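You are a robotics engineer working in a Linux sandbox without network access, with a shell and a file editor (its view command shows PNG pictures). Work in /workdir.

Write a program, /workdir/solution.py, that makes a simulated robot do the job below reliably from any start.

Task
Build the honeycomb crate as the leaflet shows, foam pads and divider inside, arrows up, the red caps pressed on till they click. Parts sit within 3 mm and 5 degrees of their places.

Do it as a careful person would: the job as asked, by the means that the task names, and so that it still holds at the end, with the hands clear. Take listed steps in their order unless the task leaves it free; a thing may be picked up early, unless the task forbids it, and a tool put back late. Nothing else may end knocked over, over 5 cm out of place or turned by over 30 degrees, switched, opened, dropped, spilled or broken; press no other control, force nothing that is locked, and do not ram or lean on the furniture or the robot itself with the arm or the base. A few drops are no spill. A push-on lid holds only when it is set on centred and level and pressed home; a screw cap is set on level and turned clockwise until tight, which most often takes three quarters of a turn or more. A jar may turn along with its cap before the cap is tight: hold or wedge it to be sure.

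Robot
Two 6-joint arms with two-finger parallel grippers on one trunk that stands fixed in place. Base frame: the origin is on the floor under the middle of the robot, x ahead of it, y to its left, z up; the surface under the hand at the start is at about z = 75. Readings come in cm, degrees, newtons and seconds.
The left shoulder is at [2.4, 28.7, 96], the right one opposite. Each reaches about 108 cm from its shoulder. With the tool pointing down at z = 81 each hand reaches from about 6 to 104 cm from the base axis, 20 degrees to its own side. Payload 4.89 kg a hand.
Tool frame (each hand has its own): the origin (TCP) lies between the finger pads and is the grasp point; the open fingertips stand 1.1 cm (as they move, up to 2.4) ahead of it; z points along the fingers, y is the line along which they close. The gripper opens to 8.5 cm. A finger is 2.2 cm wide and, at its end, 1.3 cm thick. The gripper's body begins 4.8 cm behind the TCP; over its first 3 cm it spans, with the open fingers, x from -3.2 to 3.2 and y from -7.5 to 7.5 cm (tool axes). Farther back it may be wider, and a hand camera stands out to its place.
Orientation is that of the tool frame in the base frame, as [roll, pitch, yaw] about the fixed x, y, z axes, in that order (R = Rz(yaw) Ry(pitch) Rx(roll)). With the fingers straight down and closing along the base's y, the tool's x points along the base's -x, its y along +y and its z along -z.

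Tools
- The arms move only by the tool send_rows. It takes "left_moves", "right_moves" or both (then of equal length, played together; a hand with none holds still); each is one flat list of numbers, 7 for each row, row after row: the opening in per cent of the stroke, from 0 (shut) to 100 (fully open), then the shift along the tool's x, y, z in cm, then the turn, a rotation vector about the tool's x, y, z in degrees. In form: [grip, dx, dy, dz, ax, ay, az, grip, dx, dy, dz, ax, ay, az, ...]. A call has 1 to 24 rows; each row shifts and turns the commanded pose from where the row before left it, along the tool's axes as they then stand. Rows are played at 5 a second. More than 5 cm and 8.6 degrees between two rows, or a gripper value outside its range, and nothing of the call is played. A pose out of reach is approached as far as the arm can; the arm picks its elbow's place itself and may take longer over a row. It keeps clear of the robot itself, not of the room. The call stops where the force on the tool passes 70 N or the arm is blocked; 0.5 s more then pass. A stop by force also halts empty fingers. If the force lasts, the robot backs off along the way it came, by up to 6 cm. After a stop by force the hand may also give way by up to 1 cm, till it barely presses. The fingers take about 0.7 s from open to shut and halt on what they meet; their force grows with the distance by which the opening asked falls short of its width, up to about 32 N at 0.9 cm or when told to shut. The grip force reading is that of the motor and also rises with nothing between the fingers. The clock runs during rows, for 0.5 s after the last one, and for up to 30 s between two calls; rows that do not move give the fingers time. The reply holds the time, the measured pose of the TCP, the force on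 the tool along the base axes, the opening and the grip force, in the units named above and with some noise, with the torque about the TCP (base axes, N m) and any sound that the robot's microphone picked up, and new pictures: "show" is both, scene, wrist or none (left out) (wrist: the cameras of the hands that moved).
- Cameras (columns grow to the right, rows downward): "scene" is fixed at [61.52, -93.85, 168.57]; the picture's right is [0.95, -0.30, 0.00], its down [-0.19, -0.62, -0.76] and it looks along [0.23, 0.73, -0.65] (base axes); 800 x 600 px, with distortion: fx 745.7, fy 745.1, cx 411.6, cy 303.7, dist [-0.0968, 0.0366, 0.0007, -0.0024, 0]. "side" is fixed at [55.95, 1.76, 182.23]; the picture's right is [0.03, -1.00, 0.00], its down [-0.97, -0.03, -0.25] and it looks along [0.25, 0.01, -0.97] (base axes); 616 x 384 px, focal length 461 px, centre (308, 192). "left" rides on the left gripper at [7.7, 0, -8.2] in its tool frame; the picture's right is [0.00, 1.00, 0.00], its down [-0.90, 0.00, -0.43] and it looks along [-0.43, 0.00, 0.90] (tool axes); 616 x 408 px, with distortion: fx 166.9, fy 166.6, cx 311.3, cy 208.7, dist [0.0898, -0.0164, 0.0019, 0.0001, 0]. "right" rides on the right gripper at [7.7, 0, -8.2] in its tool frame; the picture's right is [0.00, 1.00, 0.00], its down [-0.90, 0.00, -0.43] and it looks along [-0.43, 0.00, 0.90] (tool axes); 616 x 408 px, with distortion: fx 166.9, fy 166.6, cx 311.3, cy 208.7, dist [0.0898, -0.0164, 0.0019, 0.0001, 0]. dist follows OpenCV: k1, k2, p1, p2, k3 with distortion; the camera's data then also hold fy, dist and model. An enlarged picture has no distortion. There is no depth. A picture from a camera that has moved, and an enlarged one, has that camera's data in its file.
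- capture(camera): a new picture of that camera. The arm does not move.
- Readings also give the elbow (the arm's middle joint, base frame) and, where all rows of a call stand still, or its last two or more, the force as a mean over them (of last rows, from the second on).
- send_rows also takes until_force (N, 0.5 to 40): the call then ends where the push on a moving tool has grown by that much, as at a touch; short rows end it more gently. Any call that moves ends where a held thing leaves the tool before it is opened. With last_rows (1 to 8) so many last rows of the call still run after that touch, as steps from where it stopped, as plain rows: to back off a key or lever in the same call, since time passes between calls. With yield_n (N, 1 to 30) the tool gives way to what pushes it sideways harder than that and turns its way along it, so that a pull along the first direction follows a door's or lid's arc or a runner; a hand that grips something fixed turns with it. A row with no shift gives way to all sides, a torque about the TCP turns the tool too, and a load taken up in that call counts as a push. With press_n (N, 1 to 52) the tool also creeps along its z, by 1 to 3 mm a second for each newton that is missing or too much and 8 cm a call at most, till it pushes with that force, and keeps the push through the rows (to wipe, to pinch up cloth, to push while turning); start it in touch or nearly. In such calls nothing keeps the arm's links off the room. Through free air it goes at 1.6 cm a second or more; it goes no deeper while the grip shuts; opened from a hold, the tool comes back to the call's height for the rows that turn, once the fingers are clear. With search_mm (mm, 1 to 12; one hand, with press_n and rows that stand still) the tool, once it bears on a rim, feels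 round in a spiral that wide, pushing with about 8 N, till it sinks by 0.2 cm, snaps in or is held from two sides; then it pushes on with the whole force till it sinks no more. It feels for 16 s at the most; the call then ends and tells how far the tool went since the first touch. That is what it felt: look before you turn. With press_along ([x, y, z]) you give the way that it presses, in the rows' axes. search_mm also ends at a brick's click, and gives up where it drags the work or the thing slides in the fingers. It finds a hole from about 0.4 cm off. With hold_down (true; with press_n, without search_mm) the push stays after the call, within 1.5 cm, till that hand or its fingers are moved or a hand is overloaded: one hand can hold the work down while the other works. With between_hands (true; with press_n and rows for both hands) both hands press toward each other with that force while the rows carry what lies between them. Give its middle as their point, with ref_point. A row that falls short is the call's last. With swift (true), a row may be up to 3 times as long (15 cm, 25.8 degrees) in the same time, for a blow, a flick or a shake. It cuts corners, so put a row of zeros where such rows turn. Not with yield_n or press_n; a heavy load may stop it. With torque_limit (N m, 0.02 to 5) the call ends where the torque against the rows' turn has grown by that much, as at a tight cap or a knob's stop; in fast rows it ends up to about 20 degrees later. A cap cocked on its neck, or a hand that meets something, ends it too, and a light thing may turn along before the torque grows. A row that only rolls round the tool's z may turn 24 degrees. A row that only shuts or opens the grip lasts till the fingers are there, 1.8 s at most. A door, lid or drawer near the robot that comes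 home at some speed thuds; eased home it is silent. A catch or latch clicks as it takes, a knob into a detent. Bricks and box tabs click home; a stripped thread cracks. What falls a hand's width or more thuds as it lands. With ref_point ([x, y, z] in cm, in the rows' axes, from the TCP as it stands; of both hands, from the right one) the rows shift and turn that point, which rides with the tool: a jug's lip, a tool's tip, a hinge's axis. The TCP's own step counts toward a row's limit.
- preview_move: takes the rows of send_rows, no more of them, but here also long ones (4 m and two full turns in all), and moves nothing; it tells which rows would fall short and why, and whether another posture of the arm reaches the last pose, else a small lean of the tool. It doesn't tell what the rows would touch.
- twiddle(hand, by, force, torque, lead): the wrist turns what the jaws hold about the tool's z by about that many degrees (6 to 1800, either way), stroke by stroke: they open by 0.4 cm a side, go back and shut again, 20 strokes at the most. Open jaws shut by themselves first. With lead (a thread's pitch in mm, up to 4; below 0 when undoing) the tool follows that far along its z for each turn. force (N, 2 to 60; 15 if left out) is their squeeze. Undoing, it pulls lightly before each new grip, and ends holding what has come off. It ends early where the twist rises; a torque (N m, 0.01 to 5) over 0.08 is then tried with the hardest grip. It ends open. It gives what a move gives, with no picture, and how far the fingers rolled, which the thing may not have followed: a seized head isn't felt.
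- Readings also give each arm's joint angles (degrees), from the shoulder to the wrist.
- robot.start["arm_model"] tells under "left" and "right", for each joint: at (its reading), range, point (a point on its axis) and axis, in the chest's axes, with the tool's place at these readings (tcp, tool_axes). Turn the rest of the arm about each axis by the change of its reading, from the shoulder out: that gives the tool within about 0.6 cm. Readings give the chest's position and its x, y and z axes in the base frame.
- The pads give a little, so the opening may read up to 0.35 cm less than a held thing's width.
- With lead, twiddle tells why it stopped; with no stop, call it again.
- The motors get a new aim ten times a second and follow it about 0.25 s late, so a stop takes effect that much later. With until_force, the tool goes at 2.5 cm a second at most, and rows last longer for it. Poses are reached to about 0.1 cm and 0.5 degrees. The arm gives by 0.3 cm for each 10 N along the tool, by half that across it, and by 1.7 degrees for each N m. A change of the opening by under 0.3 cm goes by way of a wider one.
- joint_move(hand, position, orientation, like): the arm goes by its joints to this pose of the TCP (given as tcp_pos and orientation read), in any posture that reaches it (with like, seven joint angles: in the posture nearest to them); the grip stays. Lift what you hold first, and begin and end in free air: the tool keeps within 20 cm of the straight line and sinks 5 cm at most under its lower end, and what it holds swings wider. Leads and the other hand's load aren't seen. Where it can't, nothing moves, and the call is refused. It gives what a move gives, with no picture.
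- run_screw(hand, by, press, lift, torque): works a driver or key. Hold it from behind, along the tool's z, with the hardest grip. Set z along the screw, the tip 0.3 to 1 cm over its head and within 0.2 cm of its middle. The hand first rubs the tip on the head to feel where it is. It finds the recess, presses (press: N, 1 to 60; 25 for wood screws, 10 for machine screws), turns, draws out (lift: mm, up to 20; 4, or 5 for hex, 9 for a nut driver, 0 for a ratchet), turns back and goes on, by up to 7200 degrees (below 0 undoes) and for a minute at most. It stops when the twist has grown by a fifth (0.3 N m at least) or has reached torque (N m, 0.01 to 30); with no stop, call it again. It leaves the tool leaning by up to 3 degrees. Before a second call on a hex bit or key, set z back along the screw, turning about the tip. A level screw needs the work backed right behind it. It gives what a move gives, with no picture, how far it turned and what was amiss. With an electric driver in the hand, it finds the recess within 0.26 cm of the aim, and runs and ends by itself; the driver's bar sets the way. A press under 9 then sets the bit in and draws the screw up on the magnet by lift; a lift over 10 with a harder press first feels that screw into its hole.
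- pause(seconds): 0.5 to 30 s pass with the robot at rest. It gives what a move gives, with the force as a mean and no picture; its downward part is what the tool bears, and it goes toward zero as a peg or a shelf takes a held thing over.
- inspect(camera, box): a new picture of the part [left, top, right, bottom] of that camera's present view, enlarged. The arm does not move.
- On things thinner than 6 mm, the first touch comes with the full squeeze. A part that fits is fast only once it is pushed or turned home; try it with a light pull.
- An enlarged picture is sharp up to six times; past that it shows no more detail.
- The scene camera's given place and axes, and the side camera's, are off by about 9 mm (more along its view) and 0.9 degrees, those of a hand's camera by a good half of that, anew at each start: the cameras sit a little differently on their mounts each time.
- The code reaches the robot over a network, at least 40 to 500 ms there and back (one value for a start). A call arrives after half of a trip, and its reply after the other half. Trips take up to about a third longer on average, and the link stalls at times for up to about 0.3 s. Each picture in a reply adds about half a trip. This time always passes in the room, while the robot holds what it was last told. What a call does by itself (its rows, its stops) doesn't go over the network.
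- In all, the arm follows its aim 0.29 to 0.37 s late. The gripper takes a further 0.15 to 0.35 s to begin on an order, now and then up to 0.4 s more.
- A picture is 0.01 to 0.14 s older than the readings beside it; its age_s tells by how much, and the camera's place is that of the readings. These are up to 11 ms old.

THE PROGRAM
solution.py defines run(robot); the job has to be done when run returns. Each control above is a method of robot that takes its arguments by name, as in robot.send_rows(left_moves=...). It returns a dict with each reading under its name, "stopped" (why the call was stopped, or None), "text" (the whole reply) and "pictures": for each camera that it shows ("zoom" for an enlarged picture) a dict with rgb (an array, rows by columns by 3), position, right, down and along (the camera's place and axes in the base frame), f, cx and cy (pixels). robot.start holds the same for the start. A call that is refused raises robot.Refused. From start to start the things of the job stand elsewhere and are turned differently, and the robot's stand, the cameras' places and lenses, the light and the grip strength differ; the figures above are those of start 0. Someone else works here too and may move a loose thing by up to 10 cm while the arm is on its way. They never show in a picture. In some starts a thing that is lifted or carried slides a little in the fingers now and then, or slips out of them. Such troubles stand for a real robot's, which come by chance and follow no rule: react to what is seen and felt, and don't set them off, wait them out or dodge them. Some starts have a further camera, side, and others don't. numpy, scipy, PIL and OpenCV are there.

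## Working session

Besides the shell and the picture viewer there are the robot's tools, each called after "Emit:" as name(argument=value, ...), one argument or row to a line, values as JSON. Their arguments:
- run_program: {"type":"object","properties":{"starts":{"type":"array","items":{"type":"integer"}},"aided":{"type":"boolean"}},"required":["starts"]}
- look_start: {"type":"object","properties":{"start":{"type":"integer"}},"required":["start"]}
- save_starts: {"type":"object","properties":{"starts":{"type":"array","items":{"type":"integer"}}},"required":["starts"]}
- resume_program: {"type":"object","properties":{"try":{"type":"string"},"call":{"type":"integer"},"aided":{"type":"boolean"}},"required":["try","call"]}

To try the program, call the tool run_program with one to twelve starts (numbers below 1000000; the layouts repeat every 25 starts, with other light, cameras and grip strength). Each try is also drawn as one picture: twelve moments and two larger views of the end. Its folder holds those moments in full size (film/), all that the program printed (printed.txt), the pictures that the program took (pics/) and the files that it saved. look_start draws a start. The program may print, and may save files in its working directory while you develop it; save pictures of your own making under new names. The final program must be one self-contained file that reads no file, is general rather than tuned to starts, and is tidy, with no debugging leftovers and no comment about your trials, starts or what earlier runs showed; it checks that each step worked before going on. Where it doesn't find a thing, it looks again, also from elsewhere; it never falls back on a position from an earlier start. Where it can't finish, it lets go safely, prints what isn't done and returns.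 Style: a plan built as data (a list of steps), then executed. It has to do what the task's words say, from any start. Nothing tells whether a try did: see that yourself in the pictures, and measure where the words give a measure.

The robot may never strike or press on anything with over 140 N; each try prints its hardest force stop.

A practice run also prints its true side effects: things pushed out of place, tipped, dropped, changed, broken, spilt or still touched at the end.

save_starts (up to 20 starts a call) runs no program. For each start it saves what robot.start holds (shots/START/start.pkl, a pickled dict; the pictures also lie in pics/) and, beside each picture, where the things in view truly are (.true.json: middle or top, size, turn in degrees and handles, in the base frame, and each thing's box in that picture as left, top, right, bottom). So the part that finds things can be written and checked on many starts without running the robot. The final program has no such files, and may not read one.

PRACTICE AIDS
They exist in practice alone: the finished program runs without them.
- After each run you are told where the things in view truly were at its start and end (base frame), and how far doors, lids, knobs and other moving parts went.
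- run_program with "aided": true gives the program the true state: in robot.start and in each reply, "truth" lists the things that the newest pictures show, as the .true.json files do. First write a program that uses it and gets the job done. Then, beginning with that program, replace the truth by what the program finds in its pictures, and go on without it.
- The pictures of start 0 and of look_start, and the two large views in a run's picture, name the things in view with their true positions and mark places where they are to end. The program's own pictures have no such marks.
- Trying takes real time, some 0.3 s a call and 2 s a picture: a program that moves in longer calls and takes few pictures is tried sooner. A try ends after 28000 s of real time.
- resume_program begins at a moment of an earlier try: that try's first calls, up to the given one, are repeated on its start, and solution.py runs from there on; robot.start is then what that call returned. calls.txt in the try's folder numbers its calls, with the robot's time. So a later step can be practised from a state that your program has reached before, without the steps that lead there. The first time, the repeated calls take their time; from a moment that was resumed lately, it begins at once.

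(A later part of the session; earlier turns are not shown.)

```bash
cd /workdir; cat src/f_cell.py
```

```text
# ---------------------------------------------------------------- the work cell: ways and looks

BENCH_GUESS = 75.0
TALLEST = 14.0              # no part on the bench stands higher
BENCH_IN_FRONT = 18.5       # from the base to safely past the bench's edge
ROOM_ON_THE_LEFT = 53.0     # from the base to the room's wall
ROOM_ON_THE_RIGHT = 48.0    # from the base to the things of another job
ROOM_BEHIND = 28.0          # from the base to where the leaflets may stand


def around(point, radius, height=0.0):
    """Points that outline a round region."""
    return np.array(barrel((radius, -height / 2), (radius, height / 2), sides=8)) + point


class Passage:
    """The room that one hand has for a move, with or without a load."""

    def __init__(self, hand, obstacles, openings, load=None):
        self.hand, self.obstacles, self.openings, self.load = hand, obstacles, set(openings), load
        self.least_slack = min(-0.4, hand.slack(hand.pose[None])[0] - 0.4)

    def gaps(self, poses):
        """The distance from all obstacles at each pose; far below zero out of reach."""
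        bodies = [self.hand.body(poses, opening) for opening in self.openings]
        if self.load:
            bodies.append(self.load.thing.shape.solids.at(poses @ self.load.hold))
        gaps = np.min([body.gaps(self.obstacles) for body in bodies], axis=0)
        return np.where(self.hand.slack(poses) > self.least_slack, gaps, -99.0)

    def least_gap(self, waypoints):
        legs = [between(a, b, 1.5, 4.0) for a, b in zip(waypoints, waypoints[1:])]
        poses = np.concatenate([waypoints[:1], *legs])
        return self.gaps(poses).min() if self.hand.slack(poses).min() > self.least_slack else -99.0

    def freed(self, pose):
        """The pose lifted till the load is out of its guides."""
        poses = lifted(np.arange(3, 14, 0.5)) @ pose
        return poses[np.argmax(self.gaps(poses) > 0.6)]

    def column(self, pose):
        """Poses above one, drawn back where reach runs out, to which the way is straight."""
        heights = np.arange(0, 30, 1.5)
        poses = lifted(heights) @ pose
        lack = (0.8 - self.hand.slack(poses)).clip(0, 8)
        back = unit((self.hand.shoulder - pose[:3, 3]) * (1, 1, 0))
        poses[:, :3, 3] += np.outer((1.2 * (lack - min(lack[0], 0.5))).clip(0, heights), back)
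        gaps = self.gaps(poses)
        tight = np.clip(gaps[0] - 0.3, -50, 0.2)
        passable = np.cumprod(gaps >= tight).astype(bool)
        for index in np.nonzero(passable & (lack > 0))[0]:
            passable[index] = self.least_gap([pose, poses[index]]) >= tight
        return [(end, gap) for end, gap in zip(poses[passable], gaps[passable]) if gap > 0.4]

    def exits(self, pose):
        """Roomier poses in any direction from a tight one, to which the way is no tighter."""
        steps = RANDOM.uniform((-12, -10, 0, -12, -12, -15), (4, 10, 9, 12, 12, 15), (300, 6))
        poses = shift(*pose[:3, 3]) @ twist(steps) @ shift(*-pose[:3, 3]) @ pose
        gaps, tight = self.gaps(poses), np.clip(self.gaps(pose[None])[0] - 0.1, -50, 0.2)
        ends = [poses[index] for index in np.argsort(-gaps)[:60] if gaps[index] > 0.6]
        return itertools.islice((end for end in ends if self.least_gap([pose, end]) >= tight), 5)

    def crossing(self, a, b):
        """The straight way between two poses, on which the wrist does not wind past its stop."""
        middle = midway(a, b)
        first, half, last = self.hand.rolls(np.array([a, middle, b]))
        return [a, b] if abs(first - last) < 160 else [
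            a, middle @ turn(z=(first + last) / 2 - half), b]

    def detour(self, a, b):
        middle = (a[:3, 3] + b[:3, 3]) / 2 + RANDOM.uniform((-22, -12, -3), (3, 12, 14))
        azimuth = heading(middle - self.hand.shoulder) + RANDOM.uniform(-60, 60)
        return [a, shift(*middle) @ leaning(azimuth, RANDOM.uniform(0, 35)), b]

    def route(self, start, goal):
        """Waypoints, if any, that lead up and over to above the goal: low, short and clear."""
        wanted = 2.2 + (0.12 * self.load.thing.shape.radius if self.load else 0)

        def cost(waypoints, gap):
            points = np.array(waypoints)[:, :3, 3]
            length = np.linalg.norm(np.diff(points, axis=0), axis=1).sum()
            return length + 2 * points[:, 2].mean() + 15 * max(0, wanted - gap)

        pairs = [([a, b], min(gap_a, gap_b)) for (a, gap_a), (b, gap_b)
                 in itertools.product(self.column(start), self.column(goal))]
        pairs.sort(key=lambda pair: cost(*pair))
        best, lowest = [], np.inf
        for ends, gap in pairs:
            if cost(ends, gap) >= lowest:
                break
            waypoints = self.crossing(*ends)
            gap = self.least_gap(waypoints)
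            if gap > 0.4 and cost(ends, gap) < lowest:
                best, lowest = waypoints, cost(ends, gap)
        for index in RANDOM.integers(len(pairs), size=150) if pairs and not best else ():
            waypoints = self.detour(*pairs[index][0])
            gap = self.least_gap(waypoints)
            if gap > 0.4 and cost(waypoints, gap) < lowest:
                best, lowest = waypoints, cost(waypoints, gap)
        return best


class Cell:
    """What is known of the bench, and how the hands get about over it and look at it."""

    def __init__(self, robot):
        self.link = Link(robot)
        self.hands = [Hand(self.link, side) for side in ('left', 'right')]
        self.base, self.things, self.fixtures = None, [], []
        self.bench = BENCH_GUESS

    def other(self, hand):
        return self.hands[hand is self.hands[0]]

    def nearer_hand(self, point):
        return min(self.hands, key=lambda hand: np.linalg.norm(hand.shoulder - point))

    def solids(self, *without):
        things = [thing for thing in [self.base, *self.things] if thing and thing not in without]
        return self.fixtures + [thing.boxes for thing in things
                                if thing.state in ('loose', 'built')]

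    def level(self, point):
        """The height of the highest known thing around a point."""
        corners = Boxes.join(self.solids()).corners().reshape(-1, 3)
        return corners[(np.abs(corners - point)[:, :2] < 14).all(1), 2].max(initial=self.bench)

    def floor_under(self, point):
        depth = Boxes.join(self.solids()).first_hits(point, -UP[None])[0]
        return max(self.bench, point[2] - depth)

    def room(self):
        """The bench, what borders on it, and all space that a part not yet found may take."""
        lost = [thing for thing in self.things if thing.state == 'lost']
        charted = self.fixtures and not lost
        spans = [(self.front, 200, -150, 150, 0, self.bench + (0 if charted else TALLEST))]
        for thing in lost:
            x, y, z = thing.middle
            top = min(z + thing.shape.size[2] / 2, self.bench + 22,
                      self.level(thing.middle) + 2 * thing.shape.radius)
            spans += [(x - 12, x + 12, y - 12, y + 12, 0, top)]
        if self.base:
            y = self.base.pose[1, 3]
            spans += [(-50, 200, y + ROOM_ON_THE_LEFT, 150, 0, 200),
                      (self.front, 200, -150, y - ROOM_ON_THE_RIGHT, 0, self.bench + TALLEST)]
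        return Boxes.spanning(*spans)

    @property
    def front(self):
        return self.base.pose[0, 3] - BENCH_IN_FRONT if self.base else 30.0

    @property
    def leaflets(self):
        foot = shift(self.base.pose[0, 3] + ROOM_BEHIND, self.base.pose[1, 3], self.bench)
        return Boxes.spanning((0, 30, -90, 28, 0, 40)).at(foot @ turn(y=20))

    def passage(self, hand, *openings):
        other = self.other(hand)
        obstacles = [self.room(), other.boxes, *other.burden(other.pose), *self.solids()]
        return Passage(hand, Boxes.join(obstacles), [round(hand.opening, 1), *openings], hand.load)

    def prospect(self, hand, thing, openings, load=None):
        """The room that a hand will have to work on a thing, while the other hand watches."""
        watcher = self.other(hand)
        obstacles = [self.room(), watcher.boxes_at(self.lookout(watcher), WIDE)]
        return Passage(hand, Boxes.join(obstacles + self.solids(thing)), openings, load)

    def over_base(self, point):
        return (np.abs(apply(inv(self.base.pose), point)[:2]) < BASE.size[:2] / 2).all()

    def travel(self, hand, goal, opening=WIDE):
        """Takes the hand to a pose; empty fingers take the opening on the way."""
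        opening = hand.grip if hand.load else opening
        if max(difference(hand.pose, goal)) < 0.7 and hand.grip == opening:
            return
        passage = self.passage(hand, *[] if hand.load else [opening])
        waypoints = passage.route(hand.pose, goal)
        if not waypoints and passage.column(goal):
            end = next((end for end in passage.exits(hand.pose) if passage.route(end, goal)), None)
            if end is not None:
                hand.feel(end, force=10)
                waypoints = passage.route(hand.pose, goal)
        if not waypoints:
            raise Trouble(f'there is no free way for the {hand.side} hand')
        hand.grip = opening
        if hand.move(*waypoints):
            raise Trouble(f'the {hand.side} hand was stopped on its way')
        if difference(waypoints[-1], goal)[0] > 0.1 and hand.feel(goal, force=10):
            hand.feel(shift(z=1.5) @ hand.pose, force=20)

    def park(self, hand):
        self.travel(hand, shift(52, 32 * hand.sign, self.bench + 33) @ leaning(0, 0))

    def lookout(self, hand):
        """A pose well back on the hand's own side, with its camera on the crate."""
        crate = apply(self.base.home, (0, 0, WALL_HEIGHT))
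        return viewpoint(crate, -45 * hand.sign, 35, 46, above=3)

    def watch(self, hand):
        self.travel(hand, self.lookout(hand))

    def picture(self, hand, points):
        return hand.picture(points, Boxes.join([arm.boxes for arm in self.hands]))

    def look(self, point, radius, count):
        hand = self.nearer_hand(point)
        self.watch(self.other(hand))
        return self.survey(hand, point, radius, count)

    def survey(self, hand, point, radius, count):
        """Views of a region from sides that differ as much as reach and the way of sight allow."""
        near = max(19.0, 1.6 * radius)
        poses = np.array([viewpoint(point, azimuth, tilt, distance)
                          for azimuth in range(-120, 121, 20) for tilt in (0, 12, 24, 36, 46)
                          for distance in (near, near + 6, near + 13)])
        room = self.passage(hand, WIDE).gaps(poses), hand.body(poses, WIDE).gaps(self.leaflets)
        poses = poses[np.min([*room, hand.slack(poses)], axis=0) > 2.5]
        eyes = (poses @ CAMERA)[:, :3, 3]
        rays = unit(eyes - point)
        spots = around(point + UP, radius / 2)[::2]
        solids = Boxes.join([self.other(hand).boxes, *self.solids()])
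        merit = np.array([(solids.first_hits(eye, spots - eye) > 1).mean() for eye in eyes])
        merit += rays[:, 2] - 0.012 * np.linalg.norm(eyes - point, axis=1)
        merit += RANDOM.uniform(0, 0.05, len(eyes))
        novelty, views = np.full(len(eyes), 0.55), []
        region = around(point, radius, min(radius, 12))
        for _ in range(min(count + 3, len(poses))):
            best = np.argmax(merit + novelty)
            novelty = np.minimum(novelty, np.linalg.norm(rays - rays[best], axis=1))
            merit[best] = -9
            try:
                self.travel(hand, poses[best])
            except Trouble:
                continue
            views.append(self.picture(hand, region))
            if len(views) == count:
                break
        if len(views) < 2:
            views += [self.picture(arm, region) for arm in self.hands]
        return views


# ---------------------------------------------------------------- finding the parts

STATIONS = [(10, 30), (17, 3), (-2, -28), (13, -27), (22, 30), (0, 22), (6, -20), (5, -38)]


def resting(shape, centre, extent, floor, step):
    """Poses of a shape that stands on the floor, on a grid around the centre."""
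    xs, ys = (np.arange(-half, half + step, step) for half in extent)
    count = 1 if shape is CAP else round(6.3 * shape.radius / shape.turns / step / 1.3)
    count = 12 if shape is POST else count
    yaws = np.arange(count) * 360 / shape.turns / count
    x, y, yaw = (grid.ravel() for grid in np.meshgrid(xs + centre[0], ys + centre[1], yaws))
    return twist(np.c_[x, y, 0 * x + floor, 0 * x, 0 * x, yaw]).astype(np.float32)


class Finder(Cell):
    """Finds the base and the parts, at the start and whenever one has gone astray."""

    def glimpse_base(self):
        """The hand whose camera first sees the base, and roughly where that is."""
        for ahead, aside, hand in itertools.product((72, 55), (8, 30), self.hands):
            spot = np.array([ahead, aside * hand.sign, self.bench])
            self.travel(hand, viewpoint(spot, 0, 12, 40))
            matcher = Matcher(BASE, [self.picture(hand, np.zeros((0, 3)))])
            seeds = resting(BASE, spot, (25, 40), self.bench + DECK_HEIGHT, 1.5)
            fits = matcher.discover(matcher.shortlist(seeds, 0.7, 500), (2, 2, 2, 0, 0, 8), 4)
            if fits and fits[0].sure:
                return hand, fits[0].pose @ turn(z=180 * (fits[0].pose[1, 0] < 0))
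            self.park(hand)
        raise Trouble('the base is not to be seen')

    def calibrate_on(self, hand, base):
        stations = [(0, 25, 24, 20, 0), (-75, 28, 24, 20, 9), (-95, 0, 24, 20, -9),
                    (-30, -12, 27, 20, 0), (0, 3, 22, 30, 12), (75, 0, 24, 20, 0),
                    (60, 18, 25, 20, -8), (-45, 35, 50, -5, 0)]
        deck = apply(base, block(-14, 14, -10.7, 10.7, -1, 1))
        views = []
        for azimuth, tilt, distance, above, aside in stations:
            pose = viewpoint(base[:3, 3], azimuth * hand.sign, tilt, distance, above)
            with suppress(Trouble):
                self.travel(hand, pose @ shift(y=aside * hand.sign))
                views.append(self.picture(hand, deck))
        self.park(hand)
        if len(views) < 5:
            raise Trouble(f'the {hand.side} hand cannot get a good look at the base')
        return calibrate(hand.camera, views, base)

    def find_base(self):
        """Finds the base, and calibrates both cameras on it till they agree."""
        for hand in self.hands:
            self.park(hand)
        for _ in range(3):
            hand, rough = self.glimpse_base()
            first = self.calibrate_on(hand, rough)
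            second = self.calibrate_on(self.other(hand), first.pose)
            apart, _ = difference(first.pose, second.pose)
            if min(first.edges, second.edges) > 0.7 and apart < 0.3:
                pose = midway(first.pose, second.pose)
                self.base, self.bench = Thing(BASE, pose, pose, 'built'), pose[2, 3] - DECK_HEIGHT
                return
        raise Trouble('the two cameras do not agree on where the base is')

    def vacant(self, shape, poses, overlap=0.4):
        """At which of the poses the shape leaves room for the known parts, lean as these may."""
        known = [(thing.shape.core if thing.state == 'built' else thing.shape.foot).at(thing.pose)
                 for thing in [self.base, *self.things] if thing.state in ('loose', 'built')]
        return shape.core.at(poses).gaps(Boxes.join(known), far=0.0) > -overlap

    def spot(self, shape, views, centre):
        """Yields fits of parts of a shape, not yet known, that stand upright around the centre."""
        held_up = shape in STANDING
        step = {LID: 1.5, PAD: 1.2, POST: 0.9}.get(shape, 0.7)
        spread = (step * 1.3, step * 1.3, 0, 0, 0, {CAP: 0, POST: 25}.get(shape, 8))
        seeds = resting(shape, centre, (17, 15), self.bench + held_up * HOLDER_HEIGHT, step)
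        seeds = Matcher(shape, views, self.solids()).shortlist(seeds, step / 2, 4000)
        while len(seeds):
            matcher = Matcher(shape, views, self.solids())
            seeds = matcher.shortlist(seeds[self.vacant(shape, seeds)], step / 2, 4000)
            fits = [fit for fit in matcher.discover(seeds, spread, 4)
                    if fit.good and self.vacant(shape, fit.pose)[0]]
            if not fits:
                return
            yield fits[0]

    def stations(self):
        """Points to look at, which together cover the bench on both sides of the base."""
        return [self.base.pose[:3, 3] + (x, y, 2 - DECK_HEIGHT) for x, y in STATIONS]

    def could_rest(self, fit):
        """Whether a part would stay as the fit has it: lying on the bench, or touching another."""
        shape = fit.shape
        points = apply(fit.pose, shape.vertices)
        floor = min(points[:, 2].min(), self.bench + HOLDER_HEIGHT)
        feet = points[points[:, 2] < max(floor, self.bench) + 0.4] - apply(fit.pose, shape.middle)
        lies = ((feet @ spun(8)[:, :3, 0].T).max(0, initial=-1) > 0).all()
        return lies or shape.solids.at(fit.pose).gaps(Boxes.join(self.solids()))[0] < 0.3

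    def credit(self, fit):
        return fit.merit() - 0.2 * fit.count * (not self.could_rest(fit))

    def laid_flat(self, shape, pose):
        """The pose tipped onto the nearest of the part's sides, on whatever is below it."""
        middle, axis = apply(pose, shape.middle), pose[:3, np.abs(pose[2, :3]).argmax()]
        tipping = unit(np.cross(axis, UP * axis[2])) * math.degrees(math.acos(min(1, abs(axis[2]))))
        pose = shift(*middle) @ turn(*tipping) @ shift(*-middle) @ pose
        return shift(z=self.floor_under(middle) - apply(pose, shape.vertices)[:, 2].min()) @ pose

    def scrutinise(self, fit):
        """The fit again, from closer views of its own."""
        shape = fit.shape
        views = self.look(apply(fit.pose, shape.middle), shape.radius + 3, 3)
        matcher = Matcher(shape, views, self.solids())
        swing = min(30, 50 / shape.radius)
        free = matcher.fit(fit.pose, (0.8, 0.8, 0.8, swing, swing, swing), tries=3000)
        flat = matcher.fit(self.laid_flat(shape, free.pose), (1.2, 1.2, 0, 0, 0, swing))
        level = matcher.fit(fit.pose, (0.8, 0.8, 0, 0, 0, swing / 2))
        doubts = (flat, 0), (level, 0.05 * (tilt_of(fit.pose) > 0.1)), (free, 0.05)
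        fit, _ = max(doubts, key=lambda pair: self.credit(pair[0]) - pair[1] * pair[0].count)
        return matcher.right_way(max([fit, *matcher.look_alikes(fit.pose)], key=Fit.merit))

    def find_parts(self, needed):
        """Looks over the bench till all the needed parts are found."""
        def missing(shape):
            return needed.count(shape) - sum(thing.shape is shape for thing in self.things)

        for point in self.stations() * 2:
            if not any(map(missing, needed)):
                break
            views = self.look(point, 18, 4)
            for shape in (LID, PAD, CAP, POST, LONG_WALL, DIVIDER, SHORT_WALL):
                if shape is SHORT_WALL and missing(LONG_WALL) + missing(DIVIDER):
                    continue
                for fit in itertools.islice(self.spot(shape, views, point), missing(shape)):
                    if fit.likely and (not fit.sure or fit.pose[2, 2] < 0):
                        fit = self.scrutinise(fit)
                    if not (fit.sure and self.vacant(shape, fit.pose)[0]):
                        break
                    self.things.append(Thing(shape, fit.pose, shape.upright(fit.pose)))
        lacking = sorted({shape.name for shape in needed if missing(shape)})
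        if lacking:
            raise Trouble(f'not found on the bench: {", ".join(lacking)}')
        self.add_fixtures()

    def add_fixtures(self):
        """Notes the holder and the rack, which lie under the posts and the boards."""
        for thing in self.things:
            if thing.shape is POST:
                spans = (-3, 3, -3, 3, -HOLDER_HEIGHT, 0), (-0.5, 0.5, -0.5, 0.5, 0, PEG_HEIGHT)
            elif thing.shape in BOARDS:
                spans = [(-11, 11, -2, 2, -HOLDER_HEIGHT, 0)]
                spans += [(-9, 9, 0.7 * side, 1.2 * side, 0, RACK_HEIGHT) for side in (1, -1)]
            else:
                continue
            self.fixtures.append(Boxes.spanning(*spans).at(thing.home))

    def strewn(self, shape, centre, count):
        """Random poses in which a part may have come down on what stands around the centre."""
        cells = np.mgrid[-80:80, -80:80].reshape(2, -1).T * 0.5
        eye = np.r_[centre[:2], 1e4]
        rays = np.c_[cells, np.full(len(cells), self.bench - eye[2])]
        depth = Boxes.join(self.solids()).first_hits(eye, rays).clip(max=1)
        relief = (eye[2] + depth * rays[:, 2]).reshape(160, 160).astype(np.float32)
        sides = twist([[0, 0, 0, x, y, 0] for x, y in
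                       ((0, 0), (0, 0), (180, 0), (90, 0), (-90, 0), (0, 90), (0, -90))])
        points = np.r_[shape.points[:50], shape.coats[0][1][:24]] - shape.middle
        size, batches = 10000, []
        for _ in range(count // size):
            tilt = unit(RANDOM.normal(size=(size, 2))) * 60 * RANDOM.uniform(size=(size, 1)) ** 2
            spot = RANDOM.uniform(-1, 1, (size, 6)) * (17, 17, 0, 0, 0, 180)
            poses = twist(spot) @ twist(np.pad(tilt, ((0, 0), (3, 1))))
            poses = (poses @ RANDOM.choice(sides, size)).astype(np.float32)
            x, y, z = Matcher.turned(poses, points) + poses[:, :3, 3].T[..., None]
            lifts = np.sort(relief[(2 * x + 80).astype(int), (2 * y + 80).astype(int)] - z)
            poses[:, 2, 3] = lifts[np.arange(size), -RANDOM.choice((1, 2, 6), size)]
            batches.append(shift(*centre[:2]) @ poses @ shift(*-shape.middle))
        return np.concatenate(batches).astype(np.float32)

    def stray_edges(self, shape, views, centre):
        """Frames along straight edges that the views agree on and that no known thing has."""
        ends = np.concatenate([one.cross(two, shape.colour)
                               for one, two in itertools.permutations(views, 2)])
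        spans = ends[:, 1] - ends[:, 0]
        lengths = np.linalg.norm(spans, axis=1)
        usable = (3 < lengths) & (lengths < 2 * shape.radius) & (ends[..., 2] > self.bench).all(1)
        usable &= (np.abs(ends - centre) < 22).all((1, 2))
        frames = framed(ends[usable].mean(1), unit(spans[usable]))
        probes = Boxes.spanning((0,) * 6).at(frames)
        frames = frames[probes.gaps(Boxes.join(self.solids()), far=1.0) > 0.3]
        stick = (-1.8, 1.8, -0.01, 0.01, -0.01, 0.01)
        matcher = Matcher(Shape('edge', shape.colour, [block(*stick)], [stick], 0.3), views,
                          self.solids())
        return frames[np.argsort(-matcher.edge_share(frames, 0.05, ...))[:100]]

    def trace(self, thing, views, centre):
        """The fit of a lost part that lies in any way around the centre; or None."""
        shape = thing.shape
        matcher = Matcher(shape, views, self.solids())
        spread = (1, 1, 1, *[min(30, 70 / shape.radius)] * 3)
        hints = [thing.pose, thing.home]
        if thing.place is not None:
            hints.append(self.base.pose @ thing.place)
        fits = [matcher.fit(hint, spread) for hint in hints]
        if not any(fit.sure and self.could_rest(fit) and self.vacant(shape, fit.pose)[0]
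                   for fit in fits):
            for seeds in (self.strewn(shape, centre, 300000),
                          shape.laid_along(self.stray_edges(shape, views, centre), 3000)):
                seeds = matcher.shortlist(seeds, 0.5, 5000)
                seeds = matcher.breed(seeds, lambda poses: self.vacant(shape, poses, 0.7))
                fits += matcher.discover(seeds, spread, 5)
            fits += itertools.islice(self.spot(shape, views, centre), 1)
        fits = [fit for fit in fits if fit.good and self.vacant(shape, fit.pose)[0]]
        return max(fits, key=self.credit, default=None)

    def audit(self, views):
        """Refits the posts and boards in view, which lean over if something falls against them."""
        for thing in self.things:
            if thing.state == 'loose' and thing.shape in STANDING and tilt_of(thing.pose) < 20:
                matcher = Matcher(thing.shape, views, self.solids(thing))
                old = matcher.judge(thing.pose)
                if old.count > 100 and not old.sure:
                    spread = {POST: (0.3, 0.3, 0.3, 20, 20, 10)}.get(thing.shape,
                                                                     (2, 0.3, 0.2, 16, 1, 2))
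                    fit = matcher.fit(thing.pose, spread, thing.pose, 3000)
                    if fit.edges > 0.45 and fit.beats(old, 0.12):
                        thing.pose = fit.pose

    def relocate(self, thing):
        """Looks for a part that has been moved or dropped, first where it was last."""
        shape, last = thing.shape, thing.middle
        last[2] = self.floor_under(last + 40 * UP) + 2
        stations = sorted(self.stations(), key=lambda point: np.linalg.norm(point - last))
        for point in [last, last, *stations[:5]]:
            views = self.look(point, 16, 4)
            self.audit(views)
            fit = self.trace(thing, views, point)
            fit = fit and fit.likely and self.scrutinise(fit)
            if fit and fit.sure and self.vacant(shape, fit.pose)[0]:
                thing.pose = shape.upright(fit.pose) if shape in (PAD, DIVIDER) else fit.pose
                thing.state = 'loose'
                return self.audit(views)
        raise Trouble(f'the {shape.name} is not to be found', 4)
```

```bash
cd /workdir; cat src/g_choice.py; cat src/j_plan.py
```

```text
# ---------------------------------------------------------------- choosing a grasp

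APPROACH = 2.5              # a part pauses this far above its guides, to be looked at
CAUGHT = 0.5                # so deep in its guides, a part can no longer fall
STANDOFF = 9.0              # a hand waits this far back to take a part from the other


@dataclass
class Target:
    """Poses at any of which a part may be set down."""
    poses: np.ndarray
    entry: float = 0.0      # height over them at which it meets its guides
    drop: float = 0.0       # height over them at which it is let go

    @property
    def highest(self):
        """The greatest height at which the part may be let go."""
        return max(self.entry - CAUGHT - 0.1, 0.5)


@dataclass
class Grasp:
    """Which hand takes which thing in what way, and where it brings it."""
    hand: Hand
    thing: Thing
    grips: Grips
    tool: np.ndarray        # in the thing's frame, as it is held
    approach: np.ndarray    # and before the fingers shut
    goal: np.ndarray
    entry: float
    cost: float


def strain(hand, tools, rise=4.0):
    """How awkward each pose is for the arm, which must be able to rise from it."""
    slack = np.minimum(hand.slack(tools), hand.slack(shift(z=rise) @ tools))
    tilt = np.degrees(np.arccos(-tools[:, 2, 2].clip(-1, 1)))
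    costs = (0.02 * tilt + 0.12 * (6 - slack).clip(0) + 0.4 * (2.5 - slack).clip(0)
             + 0.01 * (np.abs(hand.rolls(tools)) - 110).clip(0) + 1.5 * (-tools[:, 2, 0]).clip(0))
    return np.where(slack < 0.3, np.inf, costs)


class Stops:
    """Tool poses at a thing. Their room is checked only as they come into question."""

    def __init__(self, cell, hand, thing, tools, openings, rise=4.0):
        self.hand, self.tools, self.leaflets = hand, tools, cell.leaflets
        self.passage = cell.prospect(hand, thing, openings)
        corners = gripper_boxes(max(openings)).corners().reshape(-1, 3)
        lowest = tools[:, 2, 3] + (tools[:, 2, :3] @ corners[ConvexHull(corners).vertices].T).min(1)
        self.costs = np.where(lowest < cell.bench + 0.2, np.inf, strain(hand, tools, rise))
        self.checked = np.isinf(self.costs)

    def check(self, indices):
        indices = np.unique(indices[~self.checked[indices]])
        self.checked[indices] = True
        for height in (0, 0.7, 2.2, 4.5):
            indices = indices[np.isfinite(self.costs[indices])]
            if not len(indices):
                return
            gaps = self.passage.gaps(raised(self.tools[indices], height))
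            self.costs[indices] += np.where(gaps < 0.2, np.inf, 0.5 * (0.9 - gaps).clip(0))
        behind = self.hand.body(self.tools[indices], WIDE).gaps(self.leaflets)
        self.costs[indices] += 0.3 * (1 - behind).clip(0)

    def best(self, extra=0.0):
        """The index of the cheapest pose, and its cost."""
        while True:
            order = np.argsort(self.costs + extra)[:60]
            if self.checked[order[0]]:
                return order[0], (self.costs + extra)[order[0]]
            self.check(order)


def pick_stops(cell, hand, thing, grips, tools):
    return Stops(cell, hand, thing, tools, np.linspace(grips.width, grips.opening, 3))


def can_take(cell, thing, pose):
    """Whether a part would offer some of its grips to a hand, were it at the pose."""
    for grips, hand in itertools.product(grips_for(thing), cell.hands):
        picks = pick_stops(cell, hand, thing, grips, pose @ grips.approaches)
        some = RANDOM.permutation(np.nonzero(~picks.checked)[0])[:150]
        picks.check(some)
        if np.isfinite(picks.costs[some]).any():
            return True
    return False


def easiest(cell, hand, thing, grips, target, chance, limit):
    """The cheapest of these grips that suits both ends of the carry, if it is under the limit."""
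    picks = pick_stops(cell, hand, thing, grips, thing.pose @ grips.approaches)
    usable = np.nonzero(picks.costs + grips.costs < limit)[0]
    if not len(usable):
        return None
    goals, count = target.poses, len(usable)
    tools = shift(z=target.drop) @ goals[:, None] @ grips.tools[usable]
    places = Stops(cell, hand, thing, tools.reshape(-1, 4, 4), (grips.release, grips.width),
                   max(4, target.entry + APPROACH - target.drop))
    lengths = np.array([difference(thing.pose, goal) for goal in goals]) @ (0.02, 0.004)
    fixed = grips.costs[usable] + RANDOM.uniform(0, chance, count) + lengths[:, None]
    fixed += 0.01 * abs(thing.middle[1] - hand.shoulder[1])
    for _ in range(200):
        costs = fixed + picks.costs[usable] + places.costs.reshape(-1, count)
        ways = np.argsort(costs.min(0))[:40]
        ends = costs.argmin(0)[ways]
        if costs.min() >= limit:
            break
        best = usable[ways[0]]
        if picks.checked[best] and places.checked[ends[0] * count + ways[0]]:
            return Grasp(hand, thing, grips, grips.tools[best], grips.approaches[best],
                         goals[ends[0]], target.entry, costs.min())
        picks.check(usable[ways])
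        places.check((ends * count + ways)[np.isfinite(picks.costs[usable[ways]])])
    return None


def can_carry(cell, grasp):
    """Whether the hand gets down to the part, and with it to its goal."""
    hand, thing, grips = grasp.hand, grasp.thing, grasp.grips
    load = Load(thing, inv(grasp.tool), grips.width, grips.release)
    start, passage = thing.pose @ grasp.approach, cell.prospect(hand, thing, [load.width], load)
    return (cell.prospect(hand, None, [grips.opening]).column(hovering(start, thing))
            and passage.route(passage.freed(start),
                              shift(z=grasp.entry + APPROACH) @ grasp.goal @ grasp.tool))


def best_grasp(cell, things, targets, chance):
    """The easiest way to bring one of the things to the first target that allows it, or None.

    Chance blurs the costs, so that a way that has failed need not be chosen again.
    """
    for target in targets:
        for blur in (chance, chance + 1, chance + 3, chance + 6):
            best = None
            offers = [(grips, thing) for thing in things for grips in grips_for(thing)]
            offers.sort(key=lambda offer: offer[0].costs.min())
            for (grips, thing), hand in itertools.product(offers, cell.hands):
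                limit = best.cost if best else np.inf
                best = easiest(cell, hand, thing, grips, target, blur, limit) or best
            if not best:
                break
            if can_carry(cell, best):
                return best
    return None


def second_grips(cell, giver, target):
    """The costs, families and poses of the other hand's grips that keep clear of the giver's.

    Those that suit the target are best, and else those that leave the top of the part free.
    """
    load, taker = giver.load, cell.other(giver)
    giving = Boxes.join([gripper_boxes(load.release).at(inv(load.hold) @ shift(z=-back))
                         for back in (0, 3)])
    for grips in GRIPS[load.thing.shape]:
        clear = gripper_boxes(grips.opening).at(grips.tools).gaps(giving, far=1.0) > 0.7
        tools = grips.tools[clear]
        places = Stops(cell, taker, load.thing, (target.poses[:, None] @ tools).reshape(-1, 4, 4),
                       (grips.release, grips.width), target.entry + APPROACH)
        places.check(np.arange(len(places.tools)))
        costs = np.minimum(places.costs.reshape(len(target.poses), -1).min(0), 10 + tools[:, 2, 3])
        yield from zip(costs + grips.costs[clear], itertools.repeat(grips), tools)


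def can_meet(cell, giver, pose, grips, tool):
    """Whether both hands get to a meeting, and the giver away from it."""
    load, taker = giver.load, cell.other(giver)
    fixed, taking = [cell.room(), *cell.solids()], pose @ load.hold @ tool
    waiting, leaving = taking @ shift(z=-STANDOFF), pose @ shift(z=-STANDOFF)

    def passage(hand, opening, *obstacles):
        return Passage(hand, Boxes.join(fixed + list(obstacles)), [opening])

    giving, held = giver.boxes_at(pose, load.release), taker.boxes_at(taking, grips.width)
    burden = giver.burden(pose)
    return (passage(taker, grips.opening, giving).least_gap([waiting, taking]) > 0.6
            and passage(giver, load.release, held).least_gap([pose, leaving]) > 0.6
            and cell.passage(giver).route(giver.pose, pose)
            and passage(taker, WIDE, giving, *burden).route(taker.pose, waiting)
            and passage(giver, WIDE, held, *burden).route(leaving, cell.lookout(giver)))


def best_meeting(cell, giver, target, chance):
    """Where over the bench one hand holds out its load, and how the other is to take it."""
    load, taker = giver.load, cell.other(giver)
    ways = sorted(second_grips(cell, giver, target),
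                  key=lambda way: way[0] + RANDOM.uniform(0, 1 + chance))[:300]
    steps = RANDOM.uniform((-8, -22, 12, -75, -75, -180), (0, 14, 26, 75, 75, 180), (800, 6))
    poses = (shift(*cell.base.pose[:3, 3]) @ twist(steps * (1, 1, 1, 1, 1, 0))
             @ twist(steps * (0, 0, 0, 0, 0, 1)) @ leaning(0, 0)
             @ shift(*-apply(load.hold, load.thing.shape.middle)))
    roomy = cell.passage(giver).gaps(poses) > 2.5
    own = np.where(roomy, strain(giver, poses) + 0.05 * steps[:, 2], np.inf)
    costs = [cost + own + strain(taker, poses @ load.hold @ tool) for cost, _, tool in ways]
    order = np.argsort(np.ravel(costs))[:min(20000, np.isfinite(costs).sum())]
    passage = Passage(taker, Boxes.join([cell.room(), *cell.solids()]), [WIDE])
    for batch in np.array_split(order, 40):
        offers = [(poses[index % len(poses)], *ways[index // len(poses)][1:]) for index in batch]
        takings = np.reshape([pose @ load.hold @ tool for pose, _, tool in offers], (-1, 4, 4))
        room = np.minimum(passage.gaps(takings), passage.gaps(takings @ shift(z=-STANDOFF)))
        for offer in itertools.islice(itertools.compress(offers, room > 1.5), 8):
            if can_meet(cell, giver, *offer):
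                return offer
    raise Trouble(f'the {load.thing.shape.name} cannot be passed to the other hand')


# ---------------------------------------------------------------- the plan

CORNERS = [shift(x * PEG_X, y * PEG_Y) @ turn(z=angle)
           for x, y, angle in ((1, 1, 180), (1, -1, 90), (-1, 1, 270), (-1, -1, 0))]
CHECK = ('look over the crate', Builder.check)


def fitting(title, shape, places):
    return [(title, Builder.fit_part, shape, place) for place in places]


ASSEMBLY = [
    *fitting('lay a foam pad', PAD, [shift(0, side * PAD_OFFSET) for side in (-1, 1)]),
    ('bring the caps within reach', Builder.bring_near, CAP),
    *fitting('set a corner post', POST, CORNERS),
    *fitting('stand the divider', DIVIDER, [shift()]),
    CHECK,
    *fitting('slide in a long wall', LONG_WALL, [shift(0, side * PEG_Y) for side in (-1, 1)]),
    CHECK,
    *fitting('slide in a short wall', SHORT_WALL,
             [shift(side * PEG_X) @ turn(z=90) for side in (1, -1)]),
    CHECK,
    *fitting('put on the lid', LID, [shift(z=WALL_HEIGHT)]),
    *fitting('press on a cap', CAP,
             [corner @ shift(z=WALL_HEIGHT + LID_THICKNESS) for corner in CORNERS]),
    CHECK,
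]

PLAN = [
    ('find the base', Builder.find_base),
    ('find the parts', Builder.find_parts,
     [step[2] for step in ASSEMBLY if step[1] is Builder.fit_part]),
    *ASSEMBLY,
]


def run(robot):
    builder = Builder(robot)
    for number, (title, action, *arguments) in enumerate(PLAN):
        try:
            action(builder, *arguments)
        except Exception as trouble:
            print(f'Stopped: {trouble}. Not done:', '; '.join(step[0] for step in PLAN[number:]))
            break
    else:
        print('The crate is built.')
    builder.withdraw()
```

```bash
cd /workdir; cat src/h_handler.py
```

```text
# ---------------------------------------------------------------- handling one part

HANDOVERS = 4               # at most, to get a better hold of a part
ACROSS = np.array([(0, 0), (0, 0.28), (0, -0.28)])  # offsets at which a part feels for its guides
AROUND = np.r_[ACROSS, 0.14 * np.array(SIGNS) * (1.73, 1)]
SLANTS = twist([[0, 0, 0, x, y, 0] for x in range(-36, 37, 12) for y in range(-30, 31, 15)])
POKING = (spun(4)[:, None] @ leaning(0, 0) @ SLANTS).reshape(-1, 4, 4)  # attitudes of shut fingers
TIPS = np.array([apply(tool, block(-1.1, 1.1, -0.72, 0.72, 1.4, 2.4)) for tool in POKING])


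class Handler(Finder):
    """Takes parts, sets them down, presses and shoves them, and looks at the outcome."""

    def __init__(self, robot):
        super().__init__(robot)
        self.troubles, self.moves = 0, 0    # in the present step of the plan

    @property
    def chance(self):
        """How freely to choose: the longer a step takes, the more other ways are tried."""
        return 0.3 * self.troubles + 0.2 * max(0, self.moves - 3)

    def views_of(self, hand, shape, *poses):
        """The part as the working hand sees it, and with the crate as the other hand does."""
        points = np.concatenate([apply(pose, shape.vertices) for pose in poses])
        points = np.r_[points + 1.5, points - 1.5]
        crate = apply(self.base.pose, BASE.vertices)
        return [self.picture(hand, points), self.picture(self.other(hand), np.r_[points, crate])]

    def confirm(self, hand, thing):
        """Looks once more at a part from just above it, in case it has been moved."""
        view = self.picture(hand, around(thing.middle, thing.shape.radius + 2))
        matcher = Matcher(thing.shape, [view], self.solids(thing))
        spin = np.array([0, 0, 0, 0, 0, thing.shape is not CAP or abs(thing.pose[2, 2]) < 0.9])
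        near = matcher.fit(thing.pose, (0.4, 0.4, 0, 0, 0, 0) + 2 * spin, tries=500)
        rivals = matcher.look_alikes(near.pose)
        if thing.shape not in STANDING:
            rivals.append(matcher.fit(thing.pose, (3, 3, 0, 0, 0, 0) + 12 * spin))
        seen = near.likely if thing.shape in STANDING else near.good
        if not seen or max(rivals, key=Fit.merit).beats(near, 0.15):
            thing.state = 'lost'
            raise Trouble(f'the {thing.shape.name} is not where it was')
        thing.pose = near.pose

    def grab(self, hand, thing, grips, aim, tool, clear):
        """Moves in from the clear pose and shuts the fingers; tells whether they hold the part."""
        hand.settle(clear)
        if not hand.feel(shift(*0.3 * unit((clear - aim)[:3, 3])) @ aim):
            hand.settle(aim)
        arrived = hand.pose
        if difference(arrived, aim)[0] < 0.35:
            hand.set_grip(0)
            lying, held = (apply(at, thing.shape.vertices) for at in (thing.pose, aim @ inv(tool)))
            rise = (lying - held)[held[:, 2].argmin()]
            if rise[2] > 1:     # a part that is pried up turns about its far edge
                hand.feel(shift(*rise) @ hand.pose, force=15)
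        if abs(hand.opening - grips.width) > 0.45:
            hand.set_grip(grips.opening)
            hand.feel(shift(*(clear - aim)[:3, 3]) @ hand.pose)
            return False
        hold = shift(*(inv(arrived) @ aim)[:3, 3] * (1, 0, 1)) @ inv(tool)
        hand.load = Load(thing, hold, hand.opening, grips.release)
        thing.state, thing.pushes, thing.fast = 'held', 0, False
        return True

    def pick(self, grasp):
        hand, thing = grasp.hand, grasp.thing
        self.watch(self.other(hand))
        self.travel(hand, hovering(thing.pose @ grasp.approach, thing), grasp.grips.opening)
        self.confirm(hand, thing)
        aim = thing.pose @ grasp.approach
        if not self.grab(hand, thing, grasp.grips, aim, grasp.tool, hovering(aim, thing)):
            thing.state = 'lost'
            raise Trouble(f'the fingers did not get hold of the {thing.shape.name}')
        self.lift(hand)

    def hand_over(self, giver, target):
        """Passes the load to the other hand; returns the hand that then holds it."""
        taker, load, thing = self.other(giver), giver.load, giver.load.thing
        self.park(taker)
        pose, grips, tool = best_meeting(self, giver, target, self.chance)
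        self.travel(giver, pose)
        middle, radius = apply(giver.pose @ load.hold, thing.shape.middle), thing.shape.radius + 2
        views = self.survey(taker, middle, radius, 2)
        if not self.measure_hold(giver, views + [self.picture(giver, around(middle, radius, 12))]):
            return giver
        thing.pose = giver.pose @ load.hold
        aim = thing.pose @ tool
        clear = aim @ shift(z=-STANDOFF)
        room = Passage(taker, giver.boxes_at(giver.pose, load.release), [grips.opening])
        if room.least_gap([clear, aim]) < 0.2:
            return giver
        self.travel(taker, clear, grips.opening)
        there = difference(taker.pose, clear)[0] < 1
        if not (there and self.grab(taker, thing, grips, aim, tool, clear)):
            return giver
        giver.load = None
        giver.set_grip(load.release)
        giver.feel(giver.pose @ shift(z=-STANDOFF), force=10)
        self.watch(giver)
        return taker

    def lift(self, hand):
        """Draws the load up till it is clear of everything."""
        if hand.feel(self.passage(hand).freed(hand.pose), force=20):
            raise Trouble(f'the {hand.load.thing.shape.name} is caught')

    def measure_hold(self, hand, views):
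        """Finds how the load sits in the fingers, where it may have slid."""
        load, tool = hand.load, hand.pose
        shape = load.thing.shape
        matcher = Matcher(shape, views, self.solids())
        swing = {PAD: (12, 4, 1.5), CAP: (0, 0, 0)}.get(shape, (2, 4, 1.5))
        fit = matcher.fit(tool @ load.hold, (0.6, 0.2, 0.6, *swing), tool)
        slid = matcher.fit(tool @ load.hold, (2.5, 0.3, 2.5, swing[0], 25, 2), tool, 5000)
        if shape is not CAP:
            fit = max(fit, slid, key=Fit.merit)
        elif np.greater(difference(fit.pose, slid.pose), (0.5, 9)).any() and slid.beats(fit, 0.08):
            fit = slid
        rival = max([fit, *matcher.look_alikes(fit.pose)], key=Fit.merit)
        fit = rival if rival.beats(fit, 0.06) else fit
        fit = fit if shape is CAP else matcher.right_way(fit, 0.3)
        if fit.good:
            seen = inv(tool) @ fit.pose
            doubtful = shape is POST and np.less(difference(load.hold, seen), (0.7, 3)).all()
            load.hold = midway(load.hold, seen) if doubtful else seen
        return fit.good

    def follow_base(self, views):
        """The base has some play in its jig, and takes along what is built on it."""
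        fit = Matcher(BASE, views, self.solids(self.base)).fit(
            self.base.pose, (0.2, 0.2, 0, 0, 0, 0.6), tries=300)
        change = fit.pose @ inv(self.base.pose) if fit.good else np.eye(4)
        for thing in [self.base, *self.things]:
            if thing.state == 'built':
                thing.pose = change @ thing.pose
        return change

    def lowest(self, hand, goal):
        """How near to its goal the hand has room to bring the load, and to let go of it."""
        heights = np.arange(0, WALL_HEIGHT + 1, 0.05)
        passage = self.prospect(hand, hand.load.thing, (hand.load.width, hand.load.release))
        room = passage.gaps(lifted(heights) @ goal @ inv(hand.load.hold))
        return heights[np.argmax(np.r_[room[:-1] > 0.15, True])]

    def lower(self, hand, goal, entry, floor):
        """Feels the load into its guides and down toward its goal; tells whether it went in."""
        shape, hold = hand.load.thing.shape, hand.load.hold
        frame = shift(*goal[:3, 3]) @ turn(z=heading(goal[:3, 1]) - 90)
        offset, misses, clicks = np.zeros(2), 0, self.link.clicks

        def tool(height, along=0.0, lean=0.0):
            there = frame @ shift(along + offset[0], offset[1], height) @ turn(y=lean)
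            return there @ inv(frame) @ goal @ inv(hold)

        def height():
            return (hand.pose @ hold)[2, 3] - goal[2, 3]

        def dip(upper, lower):
            hand.feel(tool(*upper))
            hand.settle(tool(*upper), hold[:3, 3])
            hand.feel(tool(*lower))
            tipping = shape not in (POST, CAP) and hand.force[2] > 2.5
            return not entry or height() < lower[0] + 0.35 and not tipping

        stages = [([max(entry, floor) + 0.4], [max(entry - 0.9, floor, 0.3)])]
        if entry == WALL_HEIGHT:    # one end, then the other, then past the end of the divider
            lean = math.degrees(0.9 / shape.size[0])
            way = max((1, -1), key=lambda way: hand.slack(tool(entry, 0, way * lean)[None])[0])
            stages = [((entry + 0.85, -0.35 * way, way * lean), (entry, -0.35 * way, way * lean)),
                      ((entry, 0.25 * way, way * lean), (entry - 0.6, 0.25 * way)),
                      ([DIVIDER.size[2] + 0.5], [DIVIDER.size[2] - 0.7])]
        for stage in stages:
            trials = offset + (AROUND if shape in (POST, CAP, LID) else ACROSS)
            for offset in trials:
                if dip(*stage) or self.link.clicks > clicks:
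                    break
                misses += 1
            else:
                return False
        if misses and shape in BOARDS:  # an end that was caught may have turned it in the fingers
            self.measure_hold(hand, self.views_of(hand, shape, hand.pose @ hold))
            if difference(hold, hand.load.hold)[1] > 3:
                return False
        if floor > 0.3:
            hand.settle(tool(floor), hold[:3, 3])
            return True
        force = 4 if not entry else 18 if shape is CAP else 8
        for level in [*np.arange(height() - 0.7, 0.6, -3), -0.4]:
            if hand.feel(tool(level), force=force):
                break
        return height() < 0.5 or entry in (0, WALL_HEIGHT) or self.link.clicks > clicks

    def let_go(self, hand):
        load, hand.load = hand.load, None
        load.thing.pose, load.thing.state = hand.pose @ load.hold, 'loose'
        hand.set_grip(load.release)
        hand.feel(hovering(hand.pose, load.thing), force=10)

    def ready(self, hand, target):
        """The hand and the goal for a load, which changes hands till its hold allows a goal."""
        shape = hand.load.thing.shape
        for attempt in range(1 + HANDOVERS * (shape in STANDING)):
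            hand = self.hand_over(hand, target) if attempt else hand
            for goal in target.poses:
                above = shift(z=target.entry + APPROACH) @ goal @ inv(hand.load.hold)
                if hand.slack(above[None])[0] > -0.3 and self.lowest(hand, goal) <= target.highest:
                    self.watch(self.other(hand))
                    return hand, goal
        raise Trouble(f'the {shape.name} cannot be set down as it is held')

    def deliver(self, hand, goal, entry):
        """Brings the load to a goal on the base, in the rack or on the bench, and lets go."""
        thing, clicks = hand.load.thing, self.link.clicks
        on_base = goal[2, 3] > self.base.pose[2, 3] - 1 and self.over_base(goal[:3, 3])
        for attempt in range(4):
            target = Target(thing.shape.alike(goal), entry)
            hand, goal = self.ready(hand, target)
            hold = hand.load.hold
            self.travel(hand, shift(z=entry + APPROACH) @ goal @ inv(hold))
            views = self.views_of(hand, thing.shape, hand.pose @ hold)
            if on_base:
                goal = self.follow_base(views) @ goal
            seen = self.measure_hold(hand, views) or attempt > 0
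            floor = self.lowest(hand, goal)
            if not seen or difference(hold, hand.load.hold)[1] > 6 or floor > target.highest:
                continue
            if self.lower(hand, goal, entry, floor):
                self.let_go(hand)
                thing.fast = self.link.clicks > clicks
                return self.examine(hand, thing, goal)
            self.lift(hand)
        raise Trouble(f'the {thing.shape.name} cannot be set down where it is to go')

    def assess(self, thing, views, goal):
        """Finds where near its goal a part has come to rest."""
        shape = thing.shape
        matcher = Matcher(shape, views, self.solids(thing))
        spin = 4 * (shape is not CAP or abs(goal[2, 2]) < 0.9)
        seated = matcher.fit(goal, (0.6, 0.6, 0, 0, 0, spin), tries=500)
        fit = max((matcher.fit(pose, (0.6, 0.6, 0.8, 4, 4, spin)) for pose in (goal, thing.pose)),
                  key=Fit.merit)
        proud = fit.beats(seated, 0.1) and not (thing.fast or shape.sits(fit.pose, goal))
        return fit if proud else seated

    def examine(self, hand, thing, goal):
        fit = self.assess(thing, self.views_of(hand, thing.shape, thing.pose, goal), goal)
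        if fit.edges < (0.55 if thing.shape is CAP else 0.63) or fit.colour < 0.3:
            thing.state = 'lost'
            raise Trouble(f'the {thing.shape.name} is not where it was left')
        thing.pose = fit.pose

    def point_at(self, thing, tools, way, costs=0.0):
        """Takes the shut fingers of the better placed hand to one of the poses, to go on by a way.

        Returns that hand, or nothing if neither has room.
        """
        thing.pushes += 1
        choices, shares = [], np.linspace(0, 1, 1 + math.ceil(np.linalg.norm(way) / 2.5))
        for hand in self.hands:
            total = costs + RANDOM.uniform(0, self.chance, len(tools))
            for share in shares:
                stops = Stops(self, hand, thing, shift(*share * way) @ tools, [0])
                stops.check(np.nonzero(np.isfinite(total))[0])
                total += stops.costs / len(shares)
            choices.append((total.min(), hand, tools[total.argmin()]))
        cost, hand, start = min(choices, key=lambda choice: choice[0])
        if cost == np.inf:
            return None
        self.watch(self.other(hand))
        self.travel(hand, hovering(start, thing), 0)
        if not hand.feel(start):
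            hand.settle(start)
        return hand

    def back_off(self, hand, thing, way):
        """Takes the fingers from a part that they have pushed in the given direction."""
        hand.feel(shift(*-0.6 * unit(way)) @ hand.pose, force=20)
        hand.feel(raised(hovering(hand.pose, thing), 1), force=10)

    def press(self, thing, goal):
        """Pushes a part home, and feels how far down it is then."""
        top, home = (apply(pose, (0, 0, thing.shape.size[2])) for pose in (thing.pose, goal))
        tools = shift(*top + 0.6 * UP) @ spun(24) @ leaning(0, 0) @ shift(z=-fingertip(0))
        clicks = self.link.clicks
        hand = self.point_at(thing, tools, np.zeros(3))
        if hand:
            hand.feel(shift(z=home[2] - top[2] - 1.8) @ hand.pose, force=25)
            height = hand.pose[2, 3] - fingertip(0) - home[2]
            thing.fast = self.link.clicks > clicks or abs(height) < 0.3
            self.back_off(hand, thing, -UP)
            self.examine(hand, thing, goal)

    def shove(self, thing, way, aside=0.0):
        """Slides a part by a level vector, pushing so far aside of its middle; returns the hand."""
        frame = shift(*thing.middle) @ turn(z=heading(way))
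        outline = apply(inv(frame) @ thing.pose, thing.shape.vertices)
        near = outline[np.abs(outline[:, 1] - aside) < np.abs(outline[:, 1] - aside).min() + 3]
        face = near[near[:, 0] < near[:, 0].min() + 0.6]
        tools = POKING.copy()
        tools[:, :3, 3] = np.c_[face[:, 0].min() - 0.6 - TIPS[..., 0].max(1),
                                aside - TIPS[..., 1].mean(1), -TIPS[..., 2].min(1)]
        top, stroke = face[:, 2].max(), way + 0.6 * unit(way)
        levels = np.linspace(max(outline[:, 2].min() + 0.35, top - 1.65), top - 0.15, 4)
        costs = levels[:, None] + 2 * POKING[:, 0, 2].clip(max=0) ** 2
        hand = self.point_at(thing, (frame @ lifted(levels)[:, None] @ tools).reshape(-1, 4, 4),
                             stroke, costs.ravel())
        if hand:
            hand.feel(shift(*stroke) @ hand.pose, force=8)
            thing.pose = shift(*way) @ thing.pose
            self.back_off(hand, thing, way)
        return hand

    def drag(self, thing, spots, way, costs):
        """Presses on a part at one of the spots and draws it by a level vector, if there is room."""
        tools = shift(z=0.6) @ turn(z=heading(way)) @ POKING
        tips = tools[:, :3, :3] @ np.array(block(-1.1, 1.1, -0.72, 0.72, 2.4, 2.4)).T
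        low = tips[:, 2:] < tips[:, 2:].min(2, keepdims=True) + 0.05
        tools[:, :3, 3] -= (tips * low).sum(2) / low.sum(2)
        tools = (twist(np.pad(spots, ((0, 0), (0, 3))))[:, None] @ tools).reshape(-1, 4, 4)
        apart = gripper_boxes(0).at(tools).gaps(thing.boxes, far=0.5) > 0.1
        hand = self.point_at(thing, tools, way, np.where(apart, np.repeat(costs, len(POKING)), np.inf))
        if hand:
            if hand.feel(shift(z=-1.8) @ hand.pose, force=3):
                hand.move(shift(*way + 0.3 * unit(way)) @ hand.pose, step=0.5, until_force=12,
                          press_n=4, press_along=(-hand.pose[2, :3]).tolist())
            thing.pose, thing.state = shift(*way) @ thing.pose, 'lost'
            self.back_off(hand, thing, -UP)
        return hand
```

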